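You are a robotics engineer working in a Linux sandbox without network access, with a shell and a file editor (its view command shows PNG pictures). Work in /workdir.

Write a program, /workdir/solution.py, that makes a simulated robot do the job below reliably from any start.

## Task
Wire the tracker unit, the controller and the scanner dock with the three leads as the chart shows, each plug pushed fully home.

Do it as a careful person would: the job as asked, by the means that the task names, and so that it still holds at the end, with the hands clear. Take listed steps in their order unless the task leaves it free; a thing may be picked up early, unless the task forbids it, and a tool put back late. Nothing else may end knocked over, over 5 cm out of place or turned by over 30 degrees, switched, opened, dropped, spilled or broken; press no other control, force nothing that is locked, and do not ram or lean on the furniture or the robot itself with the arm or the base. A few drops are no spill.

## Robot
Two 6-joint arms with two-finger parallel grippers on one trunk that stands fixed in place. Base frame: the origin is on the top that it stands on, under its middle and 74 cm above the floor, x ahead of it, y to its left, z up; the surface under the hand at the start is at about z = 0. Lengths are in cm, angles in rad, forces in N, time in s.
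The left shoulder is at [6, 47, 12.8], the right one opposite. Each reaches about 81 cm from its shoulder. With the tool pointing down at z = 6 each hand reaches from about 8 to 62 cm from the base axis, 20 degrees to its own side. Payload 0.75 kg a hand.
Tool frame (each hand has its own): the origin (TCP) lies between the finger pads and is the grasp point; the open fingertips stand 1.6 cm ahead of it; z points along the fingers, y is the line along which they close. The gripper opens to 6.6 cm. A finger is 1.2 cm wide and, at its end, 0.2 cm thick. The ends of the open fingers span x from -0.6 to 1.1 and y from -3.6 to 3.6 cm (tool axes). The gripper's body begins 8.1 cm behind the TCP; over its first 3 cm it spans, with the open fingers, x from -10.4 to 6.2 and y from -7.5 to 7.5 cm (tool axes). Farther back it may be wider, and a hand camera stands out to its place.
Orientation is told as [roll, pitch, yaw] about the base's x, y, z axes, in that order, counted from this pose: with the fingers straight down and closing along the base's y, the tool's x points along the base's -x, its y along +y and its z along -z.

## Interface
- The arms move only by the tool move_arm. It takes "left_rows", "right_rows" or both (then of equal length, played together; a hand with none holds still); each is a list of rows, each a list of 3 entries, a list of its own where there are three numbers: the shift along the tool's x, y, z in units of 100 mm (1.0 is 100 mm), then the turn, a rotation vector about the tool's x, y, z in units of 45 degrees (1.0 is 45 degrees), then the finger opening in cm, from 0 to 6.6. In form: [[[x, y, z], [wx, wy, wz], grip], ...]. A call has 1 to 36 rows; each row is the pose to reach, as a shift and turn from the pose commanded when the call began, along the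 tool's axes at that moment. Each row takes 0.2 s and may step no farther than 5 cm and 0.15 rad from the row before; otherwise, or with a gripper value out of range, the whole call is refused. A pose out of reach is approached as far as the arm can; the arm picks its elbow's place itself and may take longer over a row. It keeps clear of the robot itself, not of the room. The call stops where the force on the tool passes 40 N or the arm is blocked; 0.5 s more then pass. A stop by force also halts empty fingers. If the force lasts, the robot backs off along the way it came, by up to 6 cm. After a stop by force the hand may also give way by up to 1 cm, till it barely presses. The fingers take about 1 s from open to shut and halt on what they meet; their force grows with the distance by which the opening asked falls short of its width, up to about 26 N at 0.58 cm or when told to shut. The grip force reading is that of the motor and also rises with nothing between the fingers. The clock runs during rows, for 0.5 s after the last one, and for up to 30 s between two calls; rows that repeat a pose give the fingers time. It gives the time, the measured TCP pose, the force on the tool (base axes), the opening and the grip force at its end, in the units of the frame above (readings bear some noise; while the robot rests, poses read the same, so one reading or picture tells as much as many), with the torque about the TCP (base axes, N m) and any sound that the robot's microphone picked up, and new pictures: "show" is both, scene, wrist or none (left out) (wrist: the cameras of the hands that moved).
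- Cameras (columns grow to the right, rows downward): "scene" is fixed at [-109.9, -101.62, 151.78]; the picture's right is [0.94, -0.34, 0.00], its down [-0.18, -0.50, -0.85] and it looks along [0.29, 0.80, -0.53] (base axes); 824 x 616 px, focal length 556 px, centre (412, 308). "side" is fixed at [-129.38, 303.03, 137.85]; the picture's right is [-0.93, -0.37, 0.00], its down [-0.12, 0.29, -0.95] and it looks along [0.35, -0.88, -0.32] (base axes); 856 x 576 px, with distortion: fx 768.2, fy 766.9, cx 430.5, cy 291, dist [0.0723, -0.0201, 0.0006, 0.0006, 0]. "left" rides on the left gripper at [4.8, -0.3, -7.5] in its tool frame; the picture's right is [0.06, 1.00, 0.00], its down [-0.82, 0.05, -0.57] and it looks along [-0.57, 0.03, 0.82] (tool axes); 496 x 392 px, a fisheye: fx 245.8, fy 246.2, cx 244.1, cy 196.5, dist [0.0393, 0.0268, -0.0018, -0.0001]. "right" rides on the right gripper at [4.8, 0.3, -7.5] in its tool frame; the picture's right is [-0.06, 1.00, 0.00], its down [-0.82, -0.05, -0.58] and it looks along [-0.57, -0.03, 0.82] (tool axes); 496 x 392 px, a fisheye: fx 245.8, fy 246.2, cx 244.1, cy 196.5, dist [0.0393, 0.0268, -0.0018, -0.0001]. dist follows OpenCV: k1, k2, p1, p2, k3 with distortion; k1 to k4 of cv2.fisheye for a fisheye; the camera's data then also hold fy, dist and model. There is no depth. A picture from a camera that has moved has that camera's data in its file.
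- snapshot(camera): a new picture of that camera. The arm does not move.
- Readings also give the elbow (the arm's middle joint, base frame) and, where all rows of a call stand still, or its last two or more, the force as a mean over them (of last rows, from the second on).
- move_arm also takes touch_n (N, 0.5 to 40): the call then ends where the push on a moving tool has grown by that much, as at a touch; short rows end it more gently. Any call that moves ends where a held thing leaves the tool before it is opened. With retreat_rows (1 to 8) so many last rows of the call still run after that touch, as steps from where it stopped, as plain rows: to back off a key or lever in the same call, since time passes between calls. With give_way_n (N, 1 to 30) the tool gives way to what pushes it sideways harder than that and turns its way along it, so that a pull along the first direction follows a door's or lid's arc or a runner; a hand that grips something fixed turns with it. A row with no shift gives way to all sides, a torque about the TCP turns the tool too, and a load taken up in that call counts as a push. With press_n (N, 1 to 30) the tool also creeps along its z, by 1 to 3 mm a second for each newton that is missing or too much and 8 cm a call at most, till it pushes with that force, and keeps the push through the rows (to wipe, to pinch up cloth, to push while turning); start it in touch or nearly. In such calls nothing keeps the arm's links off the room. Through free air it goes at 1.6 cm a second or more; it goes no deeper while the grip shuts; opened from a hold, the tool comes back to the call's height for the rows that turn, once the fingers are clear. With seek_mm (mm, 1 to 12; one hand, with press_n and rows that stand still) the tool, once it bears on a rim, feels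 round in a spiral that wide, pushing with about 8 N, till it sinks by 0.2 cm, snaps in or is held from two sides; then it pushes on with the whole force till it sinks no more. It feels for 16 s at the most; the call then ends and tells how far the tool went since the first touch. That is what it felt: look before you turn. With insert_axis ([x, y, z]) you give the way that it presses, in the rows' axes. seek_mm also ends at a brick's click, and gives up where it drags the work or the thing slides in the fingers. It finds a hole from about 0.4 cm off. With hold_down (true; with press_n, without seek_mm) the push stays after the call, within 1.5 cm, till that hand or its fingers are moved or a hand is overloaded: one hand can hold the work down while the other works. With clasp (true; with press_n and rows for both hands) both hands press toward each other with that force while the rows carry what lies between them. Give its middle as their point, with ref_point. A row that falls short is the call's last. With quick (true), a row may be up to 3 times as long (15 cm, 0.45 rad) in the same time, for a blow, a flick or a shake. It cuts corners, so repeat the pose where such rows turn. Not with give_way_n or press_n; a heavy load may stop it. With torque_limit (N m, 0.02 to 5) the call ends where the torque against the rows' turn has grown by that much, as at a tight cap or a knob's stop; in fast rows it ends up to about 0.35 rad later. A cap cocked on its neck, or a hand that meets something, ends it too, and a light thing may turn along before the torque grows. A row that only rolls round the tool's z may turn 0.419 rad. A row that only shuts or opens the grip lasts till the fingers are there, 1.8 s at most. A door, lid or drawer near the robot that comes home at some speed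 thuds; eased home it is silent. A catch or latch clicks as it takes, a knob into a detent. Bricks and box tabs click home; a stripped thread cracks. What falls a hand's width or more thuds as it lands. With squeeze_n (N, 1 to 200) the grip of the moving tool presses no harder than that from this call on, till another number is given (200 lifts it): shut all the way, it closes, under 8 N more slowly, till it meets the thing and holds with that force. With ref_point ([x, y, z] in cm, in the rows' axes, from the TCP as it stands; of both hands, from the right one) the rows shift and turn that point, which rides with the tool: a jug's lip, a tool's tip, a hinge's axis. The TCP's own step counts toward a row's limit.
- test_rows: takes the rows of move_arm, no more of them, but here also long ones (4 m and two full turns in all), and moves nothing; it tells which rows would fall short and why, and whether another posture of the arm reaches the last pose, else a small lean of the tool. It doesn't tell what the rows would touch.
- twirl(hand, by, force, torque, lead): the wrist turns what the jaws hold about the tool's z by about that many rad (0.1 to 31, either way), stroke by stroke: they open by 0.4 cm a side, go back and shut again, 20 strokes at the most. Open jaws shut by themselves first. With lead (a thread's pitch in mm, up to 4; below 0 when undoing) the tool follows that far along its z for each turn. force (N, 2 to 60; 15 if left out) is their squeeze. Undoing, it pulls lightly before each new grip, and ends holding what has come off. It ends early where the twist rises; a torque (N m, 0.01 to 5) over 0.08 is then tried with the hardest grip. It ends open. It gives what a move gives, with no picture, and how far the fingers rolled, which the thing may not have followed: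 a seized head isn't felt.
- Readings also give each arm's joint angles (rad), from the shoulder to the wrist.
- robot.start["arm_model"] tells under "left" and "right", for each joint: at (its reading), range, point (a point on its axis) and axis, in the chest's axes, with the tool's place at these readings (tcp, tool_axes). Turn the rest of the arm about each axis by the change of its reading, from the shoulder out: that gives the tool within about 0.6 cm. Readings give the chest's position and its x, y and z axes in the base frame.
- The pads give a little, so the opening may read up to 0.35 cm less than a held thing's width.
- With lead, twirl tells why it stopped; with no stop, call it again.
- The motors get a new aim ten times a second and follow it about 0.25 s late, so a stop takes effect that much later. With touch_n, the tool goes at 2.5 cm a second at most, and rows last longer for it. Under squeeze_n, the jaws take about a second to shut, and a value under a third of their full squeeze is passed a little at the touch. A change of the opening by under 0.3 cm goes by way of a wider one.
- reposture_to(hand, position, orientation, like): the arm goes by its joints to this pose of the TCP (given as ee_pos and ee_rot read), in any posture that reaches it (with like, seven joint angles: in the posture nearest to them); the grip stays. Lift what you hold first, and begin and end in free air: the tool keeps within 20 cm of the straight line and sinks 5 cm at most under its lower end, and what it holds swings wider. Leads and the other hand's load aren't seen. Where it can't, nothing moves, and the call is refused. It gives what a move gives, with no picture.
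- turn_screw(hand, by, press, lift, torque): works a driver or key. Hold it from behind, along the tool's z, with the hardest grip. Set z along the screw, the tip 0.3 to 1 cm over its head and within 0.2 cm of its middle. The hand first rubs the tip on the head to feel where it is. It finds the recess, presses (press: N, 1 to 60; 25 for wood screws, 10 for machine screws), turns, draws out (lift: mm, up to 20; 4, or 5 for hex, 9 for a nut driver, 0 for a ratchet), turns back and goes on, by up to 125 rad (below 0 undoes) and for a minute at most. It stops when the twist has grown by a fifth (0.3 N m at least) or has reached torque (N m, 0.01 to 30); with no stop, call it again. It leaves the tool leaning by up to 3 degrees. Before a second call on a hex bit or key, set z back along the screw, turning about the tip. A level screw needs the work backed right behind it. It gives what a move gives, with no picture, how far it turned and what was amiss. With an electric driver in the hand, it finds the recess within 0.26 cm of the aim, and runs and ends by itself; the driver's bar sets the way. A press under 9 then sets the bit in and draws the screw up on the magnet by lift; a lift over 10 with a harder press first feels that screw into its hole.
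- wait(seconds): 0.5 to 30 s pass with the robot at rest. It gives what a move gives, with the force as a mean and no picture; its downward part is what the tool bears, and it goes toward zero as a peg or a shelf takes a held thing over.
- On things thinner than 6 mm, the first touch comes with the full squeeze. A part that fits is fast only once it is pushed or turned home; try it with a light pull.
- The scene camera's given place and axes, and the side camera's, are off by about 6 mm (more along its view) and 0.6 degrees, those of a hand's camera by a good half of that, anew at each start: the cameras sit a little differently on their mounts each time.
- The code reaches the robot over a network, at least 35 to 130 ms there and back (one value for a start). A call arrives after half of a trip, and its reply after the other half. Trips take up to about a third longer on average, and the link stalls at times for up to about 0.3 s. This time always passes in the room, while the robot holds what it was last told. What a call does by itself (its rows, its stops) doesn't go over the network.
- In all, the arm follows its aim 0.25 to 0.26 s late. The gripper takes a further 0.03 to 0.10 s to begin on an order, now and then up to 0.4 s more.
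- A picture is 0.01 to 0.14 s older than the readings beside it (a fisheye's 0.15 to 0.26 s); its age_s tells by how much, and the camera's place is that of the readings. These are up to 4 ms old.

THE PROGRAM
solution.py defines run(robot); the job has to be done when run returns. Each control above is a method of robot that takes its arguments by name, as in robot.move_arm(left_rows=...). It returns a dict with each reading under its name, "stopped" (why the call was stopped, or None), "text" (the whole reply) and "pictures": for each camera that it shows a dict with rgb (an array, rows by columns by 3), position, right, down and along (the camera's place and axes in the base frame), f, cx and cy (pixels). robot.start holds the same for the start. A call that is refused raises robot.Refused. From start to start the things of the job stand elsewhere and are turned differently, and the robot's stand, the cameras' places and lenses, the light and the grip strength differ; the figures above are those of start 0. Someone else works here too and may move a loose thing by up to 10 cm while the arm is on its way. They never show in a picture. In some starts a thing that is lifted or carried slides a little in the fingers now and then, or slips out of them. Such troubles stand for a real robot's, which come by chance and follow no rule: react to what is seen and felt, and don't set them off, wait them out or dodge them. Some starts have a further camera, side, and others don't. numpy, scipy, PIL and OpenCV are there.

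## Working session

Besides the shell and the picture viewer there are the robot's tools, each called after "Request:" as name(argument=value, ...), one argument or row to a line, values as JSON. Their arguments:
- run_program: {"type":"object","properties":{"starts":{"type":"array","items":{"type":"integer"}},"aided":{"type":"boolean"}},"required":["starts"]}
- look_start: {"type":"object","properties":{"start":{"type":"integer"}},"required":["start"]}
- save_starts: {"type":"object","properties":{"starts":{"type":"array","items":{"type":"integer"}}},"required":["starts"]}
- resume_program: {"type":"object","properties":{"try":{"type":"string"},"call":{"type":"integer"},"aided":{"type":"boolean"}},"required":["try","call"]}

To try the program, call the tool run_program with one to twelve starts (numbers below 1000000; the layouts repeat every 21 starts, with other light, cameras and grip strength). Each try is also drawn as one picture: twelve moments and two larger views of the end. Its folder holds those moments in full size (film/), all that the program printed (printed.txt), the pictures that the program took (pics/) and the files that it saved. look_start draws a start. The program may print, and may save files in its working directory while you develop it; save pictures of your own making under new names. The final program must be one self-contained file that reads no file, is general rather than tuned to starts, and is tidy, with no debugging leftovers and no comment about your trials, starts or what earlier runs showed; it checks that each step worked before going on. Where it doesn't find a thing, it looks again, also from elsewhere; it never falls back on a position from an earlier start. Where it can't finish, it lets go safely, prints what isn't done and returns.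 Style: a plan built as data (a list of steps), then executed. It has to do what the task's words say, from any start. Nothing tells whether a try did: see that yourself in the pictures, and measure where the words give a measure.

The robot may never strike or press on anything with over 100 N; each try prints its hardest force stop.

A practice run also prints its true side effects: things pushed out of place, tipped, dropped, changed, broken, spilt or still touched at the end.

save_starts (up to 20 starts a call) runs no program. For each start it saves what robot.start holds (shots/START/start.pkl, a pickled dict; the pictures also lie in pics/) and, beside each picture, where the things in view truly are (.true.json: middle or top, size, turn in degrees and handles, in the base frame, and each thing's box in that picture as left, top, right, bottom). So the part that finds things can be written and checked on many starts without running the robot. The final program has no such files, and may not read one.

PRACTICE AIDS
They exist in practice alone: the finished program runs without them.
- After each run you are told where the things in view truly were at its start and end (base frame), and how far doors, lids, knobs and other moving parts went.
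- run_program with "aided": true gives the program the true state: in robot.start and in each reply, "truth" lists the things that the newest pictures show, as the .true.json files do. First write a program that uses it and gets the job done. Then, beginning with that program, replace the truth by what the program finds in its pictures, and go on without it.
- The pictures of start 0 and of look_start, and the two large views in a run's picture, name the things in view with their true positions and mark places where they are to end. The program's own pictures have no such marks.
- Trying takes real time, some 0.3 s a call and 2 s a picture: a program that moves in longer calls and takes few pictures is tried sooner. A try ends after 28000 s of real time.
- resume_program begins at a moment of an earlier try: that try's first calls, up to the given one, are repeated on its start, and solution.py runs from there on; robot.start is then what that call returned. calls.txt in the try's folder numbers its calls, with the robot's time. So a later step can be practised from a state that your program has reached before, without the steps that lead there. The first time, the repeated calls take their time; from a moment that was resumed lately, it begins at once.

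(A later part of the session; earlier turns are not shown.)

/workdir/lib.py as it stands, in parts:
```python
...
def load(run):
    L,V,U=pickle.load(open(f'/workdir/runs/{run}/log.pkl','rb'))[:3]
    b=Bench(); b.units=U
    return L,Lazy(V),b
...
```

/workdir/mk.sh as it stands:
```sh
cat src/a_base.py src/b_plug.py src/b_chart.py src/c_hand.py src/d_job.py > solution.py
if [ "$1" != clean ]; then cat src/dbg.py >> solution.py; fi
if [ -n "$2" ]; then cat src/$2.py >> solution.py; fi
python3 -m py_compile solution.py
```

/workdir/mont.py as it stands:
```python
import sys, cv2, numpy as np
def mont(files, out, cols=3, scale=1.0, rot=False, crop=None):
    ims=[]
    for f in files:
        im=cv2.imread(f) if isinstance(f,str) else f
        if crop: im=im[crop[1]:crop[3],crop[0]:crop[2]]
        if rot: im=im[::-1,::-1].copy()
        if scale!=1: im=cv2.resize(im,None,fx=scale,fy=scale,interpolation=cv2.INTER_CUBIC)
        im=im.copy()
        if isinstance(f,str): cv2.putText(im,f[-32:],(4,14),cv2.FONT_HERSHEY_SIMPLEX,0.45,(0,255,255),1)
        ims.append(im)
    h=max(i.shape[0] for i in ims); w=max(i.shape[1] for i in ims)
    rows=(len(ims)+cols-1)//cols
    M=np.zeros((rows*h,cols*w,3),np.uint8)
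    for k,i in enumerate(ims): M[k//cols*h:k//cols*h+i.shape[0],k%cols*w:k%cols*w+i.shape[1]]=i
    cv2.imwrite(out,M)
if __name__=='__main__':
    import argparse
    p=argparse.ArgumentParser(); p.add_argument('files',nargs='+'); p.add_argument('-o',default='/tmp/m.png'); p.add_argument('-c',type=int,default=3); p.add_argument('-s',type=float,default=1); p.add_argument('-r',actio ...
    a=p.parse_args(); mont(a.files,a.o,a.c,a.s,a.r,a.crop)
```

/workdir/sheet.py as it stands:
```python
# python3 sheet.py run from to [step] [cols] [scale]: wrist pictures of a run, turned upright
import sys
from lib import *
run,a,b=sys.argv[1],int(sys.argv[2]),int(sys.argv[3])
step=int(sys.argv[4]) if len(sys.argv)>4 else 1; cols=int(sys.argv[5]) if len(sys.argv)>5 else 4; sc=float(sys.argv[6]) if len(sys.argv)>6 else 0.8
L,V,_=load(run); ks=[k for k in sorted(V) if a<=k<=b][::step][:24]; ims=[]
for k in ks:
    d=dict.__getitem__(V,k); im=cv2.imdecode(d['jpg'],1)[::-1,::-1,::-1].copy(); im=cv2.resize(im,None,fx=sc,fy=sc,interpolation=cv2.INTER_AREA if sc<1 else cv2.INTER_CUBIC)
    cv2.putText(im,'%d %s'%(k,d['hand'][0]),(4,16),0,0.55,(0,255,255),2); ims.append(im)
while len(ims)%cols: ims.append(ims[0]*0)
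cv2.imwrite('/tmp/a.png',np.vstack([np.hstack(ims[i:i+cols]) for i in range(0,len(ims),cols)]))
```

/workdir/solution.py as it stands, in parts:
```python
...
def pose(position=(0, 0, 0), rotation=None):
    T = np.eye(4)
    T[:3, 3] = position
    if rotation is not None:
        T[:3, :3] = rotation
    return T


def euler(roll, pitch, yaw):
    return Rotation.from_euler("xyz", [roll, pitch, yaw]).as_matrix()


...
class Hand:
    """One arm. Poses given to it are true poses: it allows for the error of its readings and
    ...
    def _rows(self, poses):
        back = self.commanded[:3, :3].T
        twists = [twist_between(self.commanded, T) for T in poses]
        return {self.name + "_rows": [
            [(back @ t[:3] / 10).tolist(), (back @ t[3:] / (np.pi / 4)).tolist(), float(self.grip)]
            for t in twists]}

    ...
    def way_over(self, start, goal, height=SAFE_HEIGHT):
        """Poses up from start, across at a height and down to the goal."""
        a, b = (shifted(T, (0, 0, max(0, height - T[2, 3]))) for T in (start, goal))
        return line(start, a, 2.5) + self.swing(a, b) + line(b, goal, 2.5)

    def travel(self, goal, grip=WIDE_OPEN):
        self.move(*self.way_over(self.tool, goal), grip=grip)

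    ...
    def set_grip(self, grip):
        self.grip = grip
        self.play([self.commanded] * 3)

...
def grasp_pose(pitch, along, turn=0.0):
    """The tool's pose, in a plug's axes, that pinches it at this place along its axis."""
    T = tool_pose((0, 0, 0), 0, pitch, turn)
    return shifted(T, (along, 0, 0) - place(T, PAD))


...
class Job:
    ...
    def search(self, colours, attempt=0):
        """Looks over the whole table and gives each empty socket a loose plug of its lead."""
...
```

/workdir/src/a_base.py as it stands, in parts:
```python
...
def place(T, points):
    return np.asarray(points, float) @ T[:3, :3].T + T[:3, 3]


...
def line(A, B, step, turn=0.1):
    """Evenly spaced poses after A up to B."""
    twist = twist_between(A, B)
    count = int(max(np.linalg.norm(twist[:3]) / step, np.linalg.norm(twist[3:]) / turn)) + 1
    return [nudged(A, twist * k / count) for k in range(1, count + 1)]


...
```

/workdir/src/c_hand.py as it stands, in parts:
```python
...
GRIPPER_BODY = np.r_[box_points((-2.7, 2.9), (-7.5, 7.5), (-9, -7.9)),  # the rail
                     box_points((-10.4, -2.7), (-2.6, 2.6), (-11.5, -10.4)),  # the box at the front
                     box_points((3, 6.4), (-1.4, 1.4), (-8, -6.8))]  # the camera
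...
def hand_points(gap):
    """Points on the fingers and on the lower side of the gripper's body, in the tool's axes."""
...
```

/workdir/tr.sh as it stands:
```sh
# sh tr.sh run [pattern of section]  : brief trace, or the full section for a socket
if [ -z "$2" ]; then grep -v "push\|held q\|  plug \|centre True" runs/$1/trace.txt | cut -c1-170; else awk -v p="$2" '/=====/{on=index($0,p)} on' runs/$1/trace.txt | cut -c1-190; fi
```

```bash
cd /workdir; cat src/exp8.py; cat > src/exp9.py <<'E'

def run(robot):
    import re
    h=Hand(robot,'left'); o=Hand(robot,'right')
    o.travel(o.rest); h.travel(h.rest)
    f=open('map.txt','w'); first=True
    for op in (2.0,4.0,6.6):
      h.set_grip(op)
      for az in (-54,0):
        a=np.radians(az); u=np.array([np.cos(a),np.sin(a),0])
        for pitch in (-0.55,-0.3,0,0.3,0.6,0.9):
            row=[]
            for rel in (0,30,60,90,120,180,-30,-60,-90):
                def T(r):
                    return pose(np.r_[h.shoulder,0.8]+r*u,euler(0,0,a+np.radians(rel)))@grasp_pose(pitch,0)
                rs=np.linspace(21,11,26)
                poses=h.way_over(h.read,T(24)); poses=[poses[k] for k in np.linspace(0,len(poses)-1,10).round().astype(int)]+[T(r) for r in rs]
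                t=robot.test_rows(**h._rows(poses))['text']
                if first: print(t); first=False
                m=re.search(r'rows? (\d+)',t)
                k=int(m.group(1))-11 if m and 'fall short' in t else 26
                why='J' if 'joint' in t.split('\n')[0] else ' '
                row.append(('%5.1f'%rs[k-1] if k>0 else '  >21')+why)
            print(op,az,'%5.2f'%pitch,' '.join(row),file=f,flush=True)
E
cp solution.py /tmp/solution_020.py; sh mk.sh clean exp9; sh tr.sh 020_start12 TRIGGER | head -20
```

```text
def _run(robot):
    import re
    job=Job(robot); L,R=job.hands
    L.travel(L.rest); R.travel(tool_pose((22,-30,14)),2.9)
    rng=np.random.default_rng(0); data=[]
    for i in range(500):
        if i%2:
            a=rng.uniform(-0.3,1.5); r=rng.uniform(9,19); xy=R.shoulder+r*np.array([np.cos(a),np.sin(a)])
        else:
            a=rng.uniform(-1.5,1.3); r=rng.uniform(6,14); xy=r*np.array([np.cos(a),np.sin(a)])
        T=pose((*xy,0.8),euler(0,0,rng.uniform(-1.4,1.4)))@grasp_pose(rng.choice([-0.55,-0.3,-0.1,0.1,0.3,0.5,0.7]),0)
        poses=R.way_over(R.read,T); keep=np.unique(np.linspace(0,len(poses)-1,36).round().astype(int))
        R.grip=2.9
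        t=robot.test_rows(**R._rows([poses[k] for k in keep]))['text']
        data.append((T,len(keep),t))
    pickle.dump(data,open('reach.pkl','wb'))
 281 ===== connect TRIGGER () {} t=433
 284   plug [ 15.41 -37.29   0.46   0.    -0.07  -1.7 ] loc 50 tool [ 19.18 -33.51  13.73  -1.93  11.39  -1.05]
 287  grasp right [ 0.   28.65  0.  ] along 2.4 open 4.0 [ 10.39 -25.99 -28.49]
 289   plug [ 15.61 -36.62   0.17  -0.     4.63  -2.18] loc 0 tool [ 18.67 -37.24   8.34   0.19  28.49  -1.39]
 294   plug [ 15.35 -36.51   0.76   0.    -8.28  -2.88] loc 0 tool [ 18.84 -36.77   3.72  -0.08  33.43  -2.06]
 296   plug [ 15.35 -37.29   0.45  -0.     0.84  -1.8 ] loc 49 tool [ 19.64 -33.92  14.05  -0.09  10.82  -0.56]
 299  grasp right [ 0.   28.65  0.  ] along 2.4 open 4.0 [ 10.39 -25.99 -28.49]
 301   plug [ 15.65 -36.66   0.22   0.     5.75  -2.42] loc 0 tool [ 18.46 -37.51   8.19  -0.38  29.47  -1.93]
 304   plug [ 15.43 -36.58   0.81   0.    -8.59  -2.91] loc 0 tool [ 18.92 -36.75   3.7   -0.01  34.29  -2.11]
 306   plug [ 15.33 -37.31   0.4    0.     0.79  -1.82] loc 50 tool [ 19.84 -33.96  14.13  -0.04  11.36  -0.3 ]
 309  grasp right [  0.   -31.51 180.  ] along 2.4 open 4.0 [ 14.39 -25.98 -28.49]
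 312   plug [ 15.48 -35.97   0.73   0.     2.24  -1.65] loc 0 tool [ 18.11 -37.39   8.4    0.57 -32.3  178.  ]
 316   plug [ 15.66 -36.17   0.95   0.    -0.25  -2.57] loc 0 tool [ 18.29 -36.01   4.71  -0.35 -34.01 178.5 ]
 322   centre True [ 15.71 -36.35   0.96  -0.    -1.21  -2.78] q 0.83 off [ 0.04 -0.05  0.01 -0.08 -0.23  0.01] F [1.07 1.16 1.46]
 323   pinch 0.49
 332   laid [ 16.4  -27.96  13.85   1.77 -31.8  151.33] [ 0.16 -0.5  -2.74]
 334   plug [ 12.91 -27.08   0.46   0.     1.2   -6.25] loc 78 tool [ 16.02 -25.29  13.76  -0.12  10.8   -0.39]
 337  grasp right [  0.   -17.19   0.  ] along -1.7 open 4.0 None
 339   plug [ 12.98 -27.01   0.5   -0.    -0.37  -6.4 ] loc 79 tool [ 11.42 -26.44   8.72   2.36 -17.38  -7.11]
 344   plug [ 13.05 -27.04   0.4    0.    -1.56  -6.14] loc 69 tool [ 11.27 -26.58   4.61   0.63 -17.67  -5.92]
```

Request:
run_program(
  starts=[17],
  aided=true,
)

```text
start 17: the program ran to its end; ended at 37 s after 329 calls; force stops 0; side effects: none; picture: runs/021_start17/film.png
truly, at the start (base frame, cm): blue lead middle [12.3, 12.6, 0.3]; blue plug middle [23.1, 22.6, 0.8], turned -102.0 degrees; blue plug middle [18.2, -0.9, 0.8], turned -102.0 degrees; green lead middle [7.5, -19.5, 0.3]; green plug middle [16.9, -8.9, 0.8], turned -96.0 degrees; green plug middle [14.5, -31.8, 0.8], turned -96.0 degrees; yellow lead middle [1.0, -1.8, 0.3]; yellow plug middle [13.8, 36.3, 0.8], turned -86.0 degrees; yellow plug middle [19.2, -37.5, 0.8], turned -86.0 degrees; lead carton middle [59.0, -47.0, 3.5], turned -96.0 degrees
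truly, at the end (base frame, cm): blue lead middle [12.3, 12.6, 0.3]; blue plug middle [23.1, 22.6, 0.8], turned -102.0 degrees; blue plug middle [18.2, -0.9, 0.8], turned -102.0 degrees; green lead middle [7.5, -19.5, 0.3]; green plug middle [16.9, -8.9, 0.8], turned -96.0 degrees; green plug middle [14.5, -31.8, 0.8], turned -96.0 degrees; yellow lead middle [1.0, -1.8, 0.3]; yellow plug middle [13.8, 36.3, 0.8], turned -86.0 degrees; yellow plug middle [19.2, -37.5, 0.8], turned -86.0 degrees; lead carton middle [59.0, -47.0, 3.5], turned -96.0 degrees
left hand would fall short: row 12, 13, 14, 15, 16, 17, 18, 19, 20, 21, 22, 23, 24, 25, 26, 27, 28, 29, 30, 31, 32, 33, 34, 35, 36 (row 12: the arm would meet the robot's body; short by 0.7 cm and 0.0 rad; no clear posture reaches the last pose from here)
```

```bash
cd /workdir; cp /tmp/solution_020.py solution.py; echo "op az pitch  rel: 0 30 60 90 120 180 -30 -60 -90"; cat runs/021_start17/map.txt; python3 - <<'E'
import pickle,numpy as np
d=pickle.load(open('/workdir/shots/0/start.pkl','rb'))
for k,v in d['arm_model']['left'].items(): print(k,np.round(v,2).tolist())
E
```

```text
op az pitch  rel: 0 30 60 90 120 180 -30 -60 -90
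2.0 -54 -0.55  21.0   19.8   20.2   16.6   13.4    >21J  19.8   20.6   17.8 
2.0 -54 -0.30  19.4   16.6   15.8   16.6   14.6    >21J  18.6   16.6   15.0 
2.0 -54  0.00  13.8   15.0   15.4   15.0   15.8    >21J  14.6   15.8   15.0 
2.0 -54  0.30  11.8   13.4   14.6   15.0   16.6    >21J  12.2   14.2   16.6 
2.0 -54  0.60  11.0   12.2   13.8   17.8   21.0    >21J  11.0   13.0   16.6 
2.0 -54  0.90  11.0   11.4   12.6   17.0    >21    >21   11.0   11.8   16.2 
2.0 0 -0.55  20.2   19.4   19.8   17.8   13.4    >21J  19.8   20.2   17.8 
2.0 0 -0.30  19.0   17.8   16.6   14.6   14.2    >21J  18.6   16.6   17.4 
2.0 0  0.00  13.4   14.6   14.6   14.6   15.4    >21J  14.6   15.0   14.6 
2.0 0  0.30  11.4   13.0   14.2   18.2   19.0    >21J  13.0   13.8   17.4 
2.0 0  0.60  11.0   11.8   13.4   18.2   21.0    >21   11.4   13.0   17.8 
2.0 0  0.90  11.0   11.0   12.2   17.4    >21    >21   11.0   12.2   17.0 
4.0 -54 -0.55  21.0   19.8   20.2   16.6   13.8    >21J  19.8   20.6   17.8 
4.0 -54 -0.30  19.4   17.0   17.0   16.6   15.4    >21J  18.6   17.4   15.8 
4.0 -54  0.00  13.8   15.4   16.2   15.8   16.6    >21J  14.6   16.6   16.2 
4.0 -54  0.30  11.8   13.8   15.4   15.8   17.4    >21J  12.2   15.0   16.6 
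4.0 -54  0.60  11.0   12.2   14.2   17.8   21.0    >21J  11.0   13.4   16.6 
4.0 -54  0.90  11.0   11.4   13.4   17.0    >21    >21   11.0   12.6   16.2 
4.0 0 -0.55  20.2   19.4   19.8   17.8   14.2    >21J  19.8   20.2   17.8 
4.0 0 -0.30  19.0   17.8   16.6   15.4   15.0    >21J  18.6   16.6   17.4 
4.0 0  0.00  13.4   15.4   15.4   15.4   15.8    >21J  15.0   15.4   15.4 
4.0 0  0.30  11.4   13.4   15.0   18.2   19.0    >21J  13.4   15.0   17.4 
4.0 0  0.60  11.0   12.2   14.2   18.2   21.0    >21   11.8   13.8   17.8 
4.0 0  0.90  11.0   11.4   13.0   17.4    >21    >21   11.0   13.0   17.0 
6.6 -54 -0.55  21.0   19.8   20.2   17.0   14.6    >21J  19.8   20.6   17.8 
6.6 -54 -0.30  19.4   17.4   18.2   17.0   16.2    >21J  18.6   18.6   17.4 
6.6 -54  0.00  13.4   15.8   17.4   17.4   17.8    >21J  14.6   17.4   17.4 
6.6 -54  0.30  11.4   13.8   16.6   17.4   18.6    >21J  12.6   15.4   17.0 
6.6 -54  0.60  11.0   12.6   15.0   17.8   21.0    >21J  11.0   13.8   16.6 
6.6 -54  0.90  11.0   11.8   14.6   17.0    >21    >21   11.0   13.0   16.2 
6.6 0 -0.55  20.2   19.4   19.8   17.8   15.4    >21J  19.8   20.2   17.8 
6.6 0 -0.30  19.0   17.8   17.4   16.6   16.2    >21J  18.6   17.8   17.4 
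6.6 0  0.00  13.0   15.8   17.0   16.6   17.0    >21J  15.4   16.6   16.6 
6.6 0  0.30  11.4   13.8   16.2   18.2   19.0    >21J  13.8   16.2   17.4 
6.6 0  0.60  11.0   12.6   15.0   18.2   21.0    >21   12.2   15.0   17.8 
6.6 0  0.90  11.0   11.8   14.2   17.4    >21    >21   11.4   14.2   17.0 
at [0.86, -0.01, 0.0, 1.34, 0.0, 1.83, 0.85]
range [[-3.05, 3.05], [-1.82, 1.22], [0.0, 0.0], [0.03, 3.11], [-3.05, 3.05], [-1.83, 2.2], [-3.05, 3.05]]
point [[6.0, 47.0, -4.8], [6.0, 47.0, 0.0], [6.0, 47.0, 0.0], [9.76, 42.67, 30.05], [22.51, 27.99, 34.73], [28.88, 20.64, 37.07], [28.74, 20.8, 26.6]]
axis [[0.0, 0.0, -1.0], [0.76, 0.66, 0.0], [0.0, 0.0, 0.0], [0.76, 0.66, 0.0], [-0.64, 0.73, -0.23], [0.76, 0.66, -0.0], [0.01, -0.01, 1.0]]Traceback (most recent call last):
  File "<stdin>", line 3, in <module>
    return _wrapfunc(a, 'round', decimals=decimals, out=out)
    return _wrapit(obj, method, *args, **kwds)
    result = getattr(arr, method)(*args, **kwds)
numpy._core._exceptions._UFuncOutputCastingError: Cannot cast ufunc 'multiply' output from dtype('float64') to dtype('bool') with casting rule 'same_kind'
```

```bash
cd /workdir; cat > /tmp/t.py <<'E'
import sys; sys.path.insert(0,'/workdir')
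from lib import *
import re
S=30; im=np.full((20*S,22*S,3),255,np.uint8)
sh=np.array([6,47.])
rows=[]
for l in open('/workdir/runs/021_start17/map.txt'):
    w=l.split(); op,az,pitch=map(float,w[:3])
    for rel,t in zip((0,30,60,90,120,180,-30,-60,-90),w[3:]):
        if '>' in t or 'J' in t: continue
        r=float(t); a=np.radians(az); u=np.array([np.cos(a),np.sin(a),0])
        T=pose(np.r_[sh,0.8]+r*u,euler(0,0,a+np.radians(rel)))@grasp_pose(pitch,0)
        P=place(T,hand_points(op)); rr=np.hypot(*(P[:,:2]-sh).T)
        nf=len(P)-len(GRIPPER_BODY)
        for k,(x,z) in enumerate(zip(rr,P[:,2])):
            cv2.circle(im,(int(x*S),int((19-z)*S)),1,(255,0,0) if k<nf else (0,0,255),-1)
        rows.append((op,az,pitch,rel,r))
for x in range(0,22,2): cv2.putText(im,str(x),(x*S,20*S-5),0,0.4,(0,0,0)); cv2.line(im,(x*S,0),(x*S,20*S),(220,220,220))
for z in range(0,19,2): cv2.putText(im,str(z),(0,(19-z)*S),0,0.4,(0,0,0)); cv2.line(im,(0,(19-z)*S),(22*S,(19-z)*S),(220,220,220))
cv2.imwrite('/tmp/a.png',im)
E
python3 /tmp/t.py; ls shots/17/pics; ls runs/020_start17/film | head -20
```

```text
000_left.json
000_left.png
000_left.true.json
000_right.json
000_right.png
000_right.true.json
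000_scene.json
000_scene.png
000_scene.true.json
000_side.json
000_side.png
000_side.true.json
00_0s.png
01_54s.png
02_110s.png
03_182s.png
04_294s.png
05_461s.png
06_741s.png
07_914s.png
08_1126s.png
09_1387s.png
10_1704s.png
11_2088s.png
```

View /tmp/a.png

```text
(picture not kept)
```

```bash
cd /workdir; python3 sheet.py 020_start17 24 36 1 2 1.2; cp /tmp/a.png /tmp/b.png;  python3 sheet.py 020_start17 177 192 1 2 1.2; cp /tmp/a.png /tmp/c.png
```

```text
(no output)
```

View /tmp/b.png

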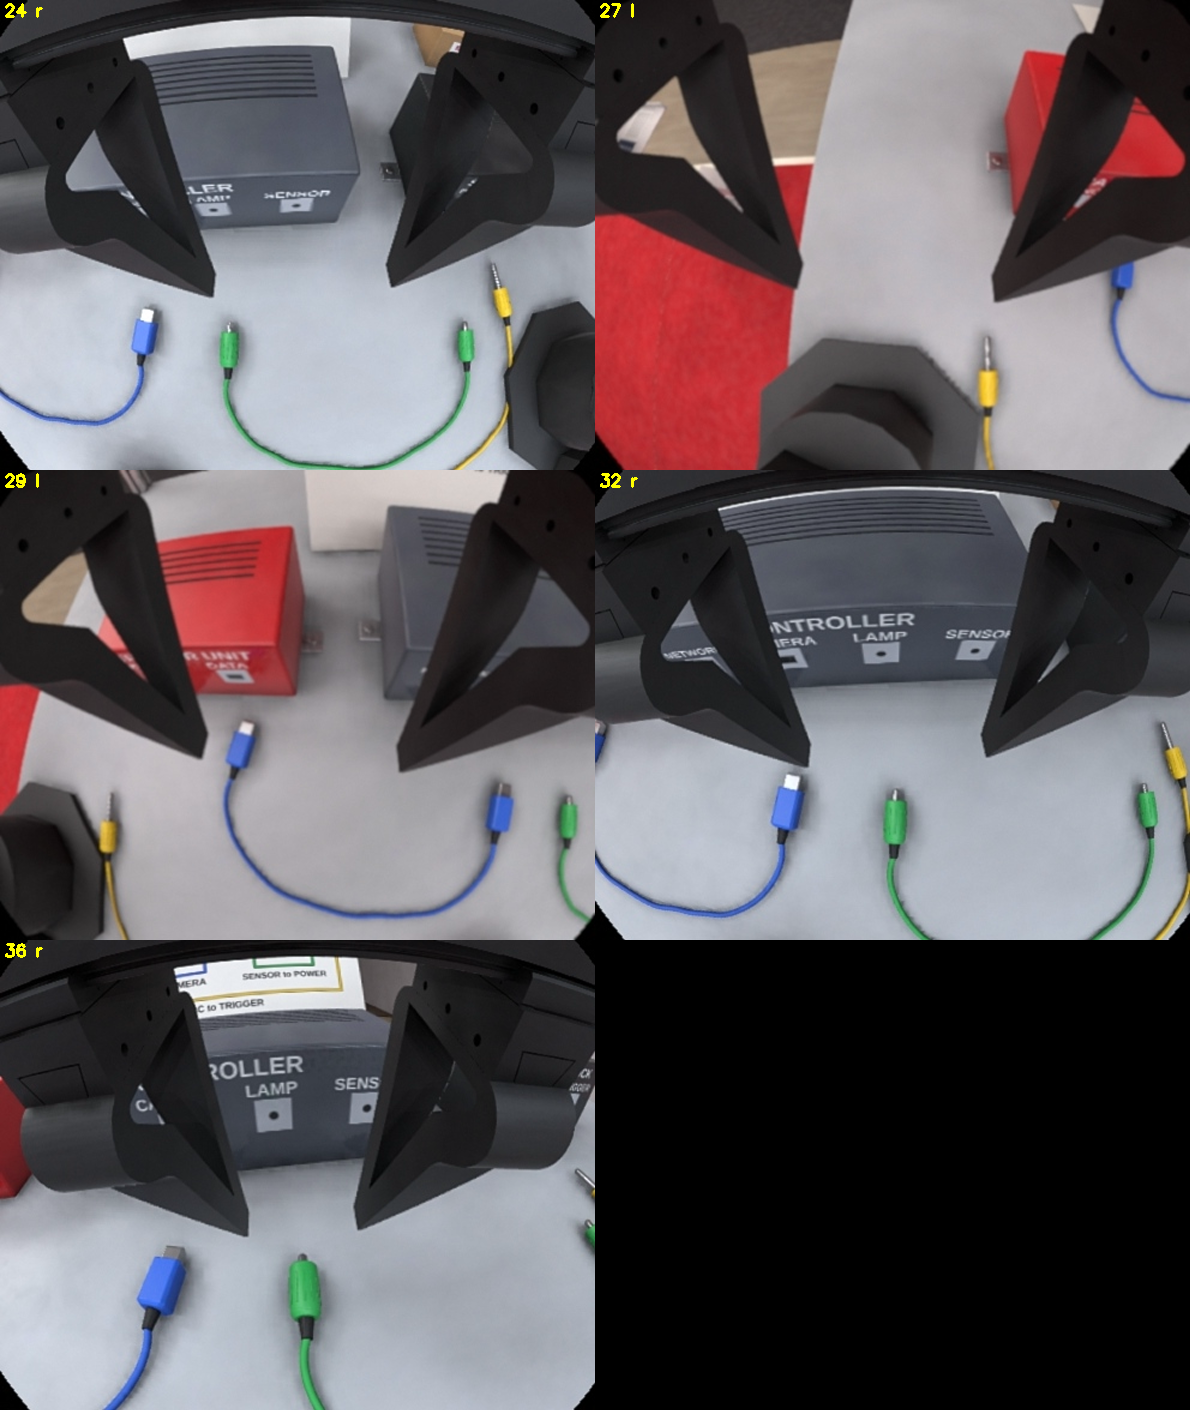

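View /tmp/c.png

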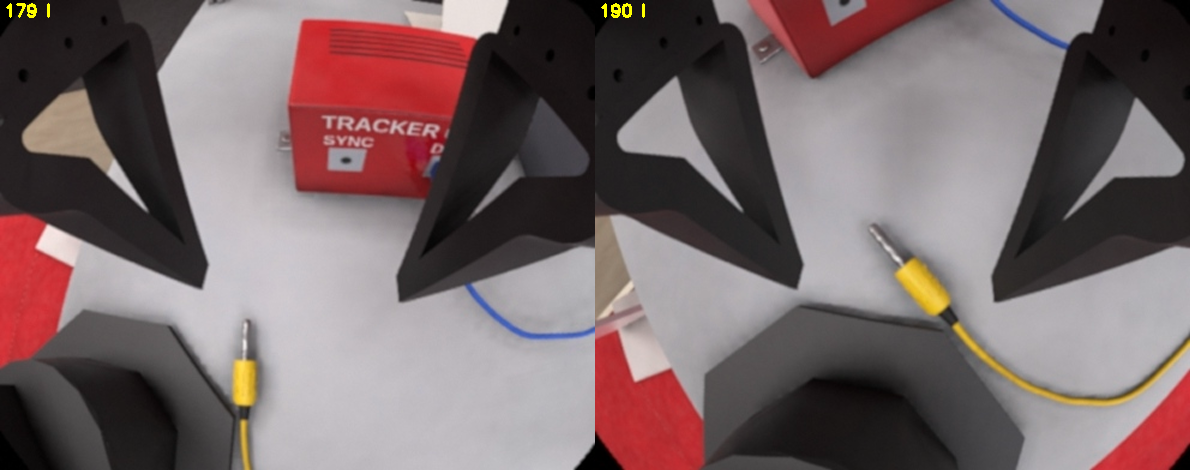

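```bash
cd /workdir; cat > /tmp/t.py <<'E'
import sys; sys.path.insert(0,'/workdir')
from lib import *
import re,glob
sh=np.array([6,47.])
B=[]
for l in open('/workdir/runs/021_start17/map.txt'):
    w=l.split(); op,az,pitch=map(float,w[:3])
    for rel,t in zip((0,30,60,90,120,180,-30,-60,-90),w[3:]):
        if '>' in t or 'J' in t or float(t)<=11 or float(t)>=21 or pitch>0.7: continue
        r=float(t)-0.2; a=np.radians(az); u=np.array([np.cos(a),np.sin(a),0])
        T=pose(np.r_[sh,0.8]+r*u,euler(0,0,a+np.radians(rel)))@grasp_pose(pitch,0)
        P=place(T,hand_points(op)); B.append((np.hypot(*(P[:,:2]-sh).T),P[:,2],(op,az,pitch,rel,r)))
def sd(r,z,R,H):
    a,b=r-R,z-H
    return np.hypot(np.maximum(a,0),np.maximum(b,0))+np.minimum(np.maximum(a,b),0)
best=[]
for R,H,m,R2 in product(np.arange(8,12.1,0.5),np.arange(4,10,0.5),(0,0.5,1,1.5,2,3),(0,6,7)):
    e=np.array([min(sd(r,z,R,H).min()-m,(r-R2).min()) for r,z,_ in B]); best.append((np.sqrt(np.mean(e**2)),R,H,m,R2,np.abs(e).max()))
best.sort(); print(np.array(best[:6])); print(np.array([b for b in best if b[3]==0][:3]))
_,R,H,m,R2,_=best[0]
for r,z,i in B:
    e=min(sd(r,z,R,H).min()-m,(r-R2).min())
    if abs(e)>0.9: print(i,round(e,1))
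f=glob.glob('/workdir/runs/*/reach.pkl')[0]; D=pickle.load(open(f,'rb'))
M=[(place(T,hand_points(2.9)),'fall short' not in t,t) for T,n,t in D[::2] if 'fall short' not in t or 'body' in t]
print(len(M),sum(m[1] for m in M))
best=[]
for R,H,R2 in product(np.arange(3,8,0.5),np.arange(1,8,1),np.arange(1,4.6,0.5)):
    e=np.array([min(sd(np.hypot(*P[:,:2].T),P[:,2],R,H).min(),np.hypot(*P[:,:2].T).min()-R2) for P,_,_ in M]); ok=np.array([m[1] for m in M])
    best.append((np.sum((e>0)!=ok),np.abs(e[(e>0)!=ok]).sum(),R,H,R2))
best.sort(); print(np.array(best[:5]))
E
python3 /tmp/t.py
```

```text
[[ 0.49  10.5    9.     0.     7.     1.41 ]
 [ 0.49  10.5    9.     0.     0.     1.41 ]
 [ 0.49  10.5    9.     0.     6.     1.41 ]
 [ 0.517 10.5    8.5    0.     7.     1.41 ]
 [ 0.518 10.5    8.5    0.     0.     1.41 ]
 [ 0.518 10.5    8.5    0.     6.     1.41 ]]
[[ 0.49 10.5   9.    0.    7.    1.41]
 [ 0.49 10.5   9.    0.    0.    1.41]
 [ 0.49 10.5   9.    0.    6.    1.41]]
(2.0, -54.0, -0.3, 30, 16.400000000000002) -1.4
(2.0, 0.0, -0.55, 30, 19.2) -0.9
(4.0, -54.0, -0.3, 30, 16.8) -1.3
(4.0, -54.0, 0.3, 30, 13.600000000000001) 0.9
(4.0, 0.0, -0.55, 30, 19.2) -0.9
(6.6, -54.0, 0.3, 30, 13.600000000000001) 0.9
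(6.6, -54.0, 0.3, 60, 16.400000000000002) 1.1
(6.6, -54.0, 0.6, 60, 14.8) 0.9
(6.6, 0.0, -0.55, 30, 19.2) -0.9
(6.6, 0.0, -0.3, 60, 17.2) -0.9
(6.6, 0.0, 0.3, 30, 13.600000000000001) 0.9
(6.6, 0.0, 0.3, -30, 13.600000000000001) 0.9
(6.6, 0.0, 0.6, 60, 14.8) 0.9
(6.6, 0.0, 0.6, -60, 14.8) 0.9
409 231
[[26.    14.63   6.     4.     2.5  ]
 [26.    15.091  6.5    3.     2.5  ]
 [26.    15.263  6.     3.     2.5  ]
 [28.    15.162  6.5    4.     2.5  ]
 [28.    15.808  6.5    2.     2.5  ]]
```

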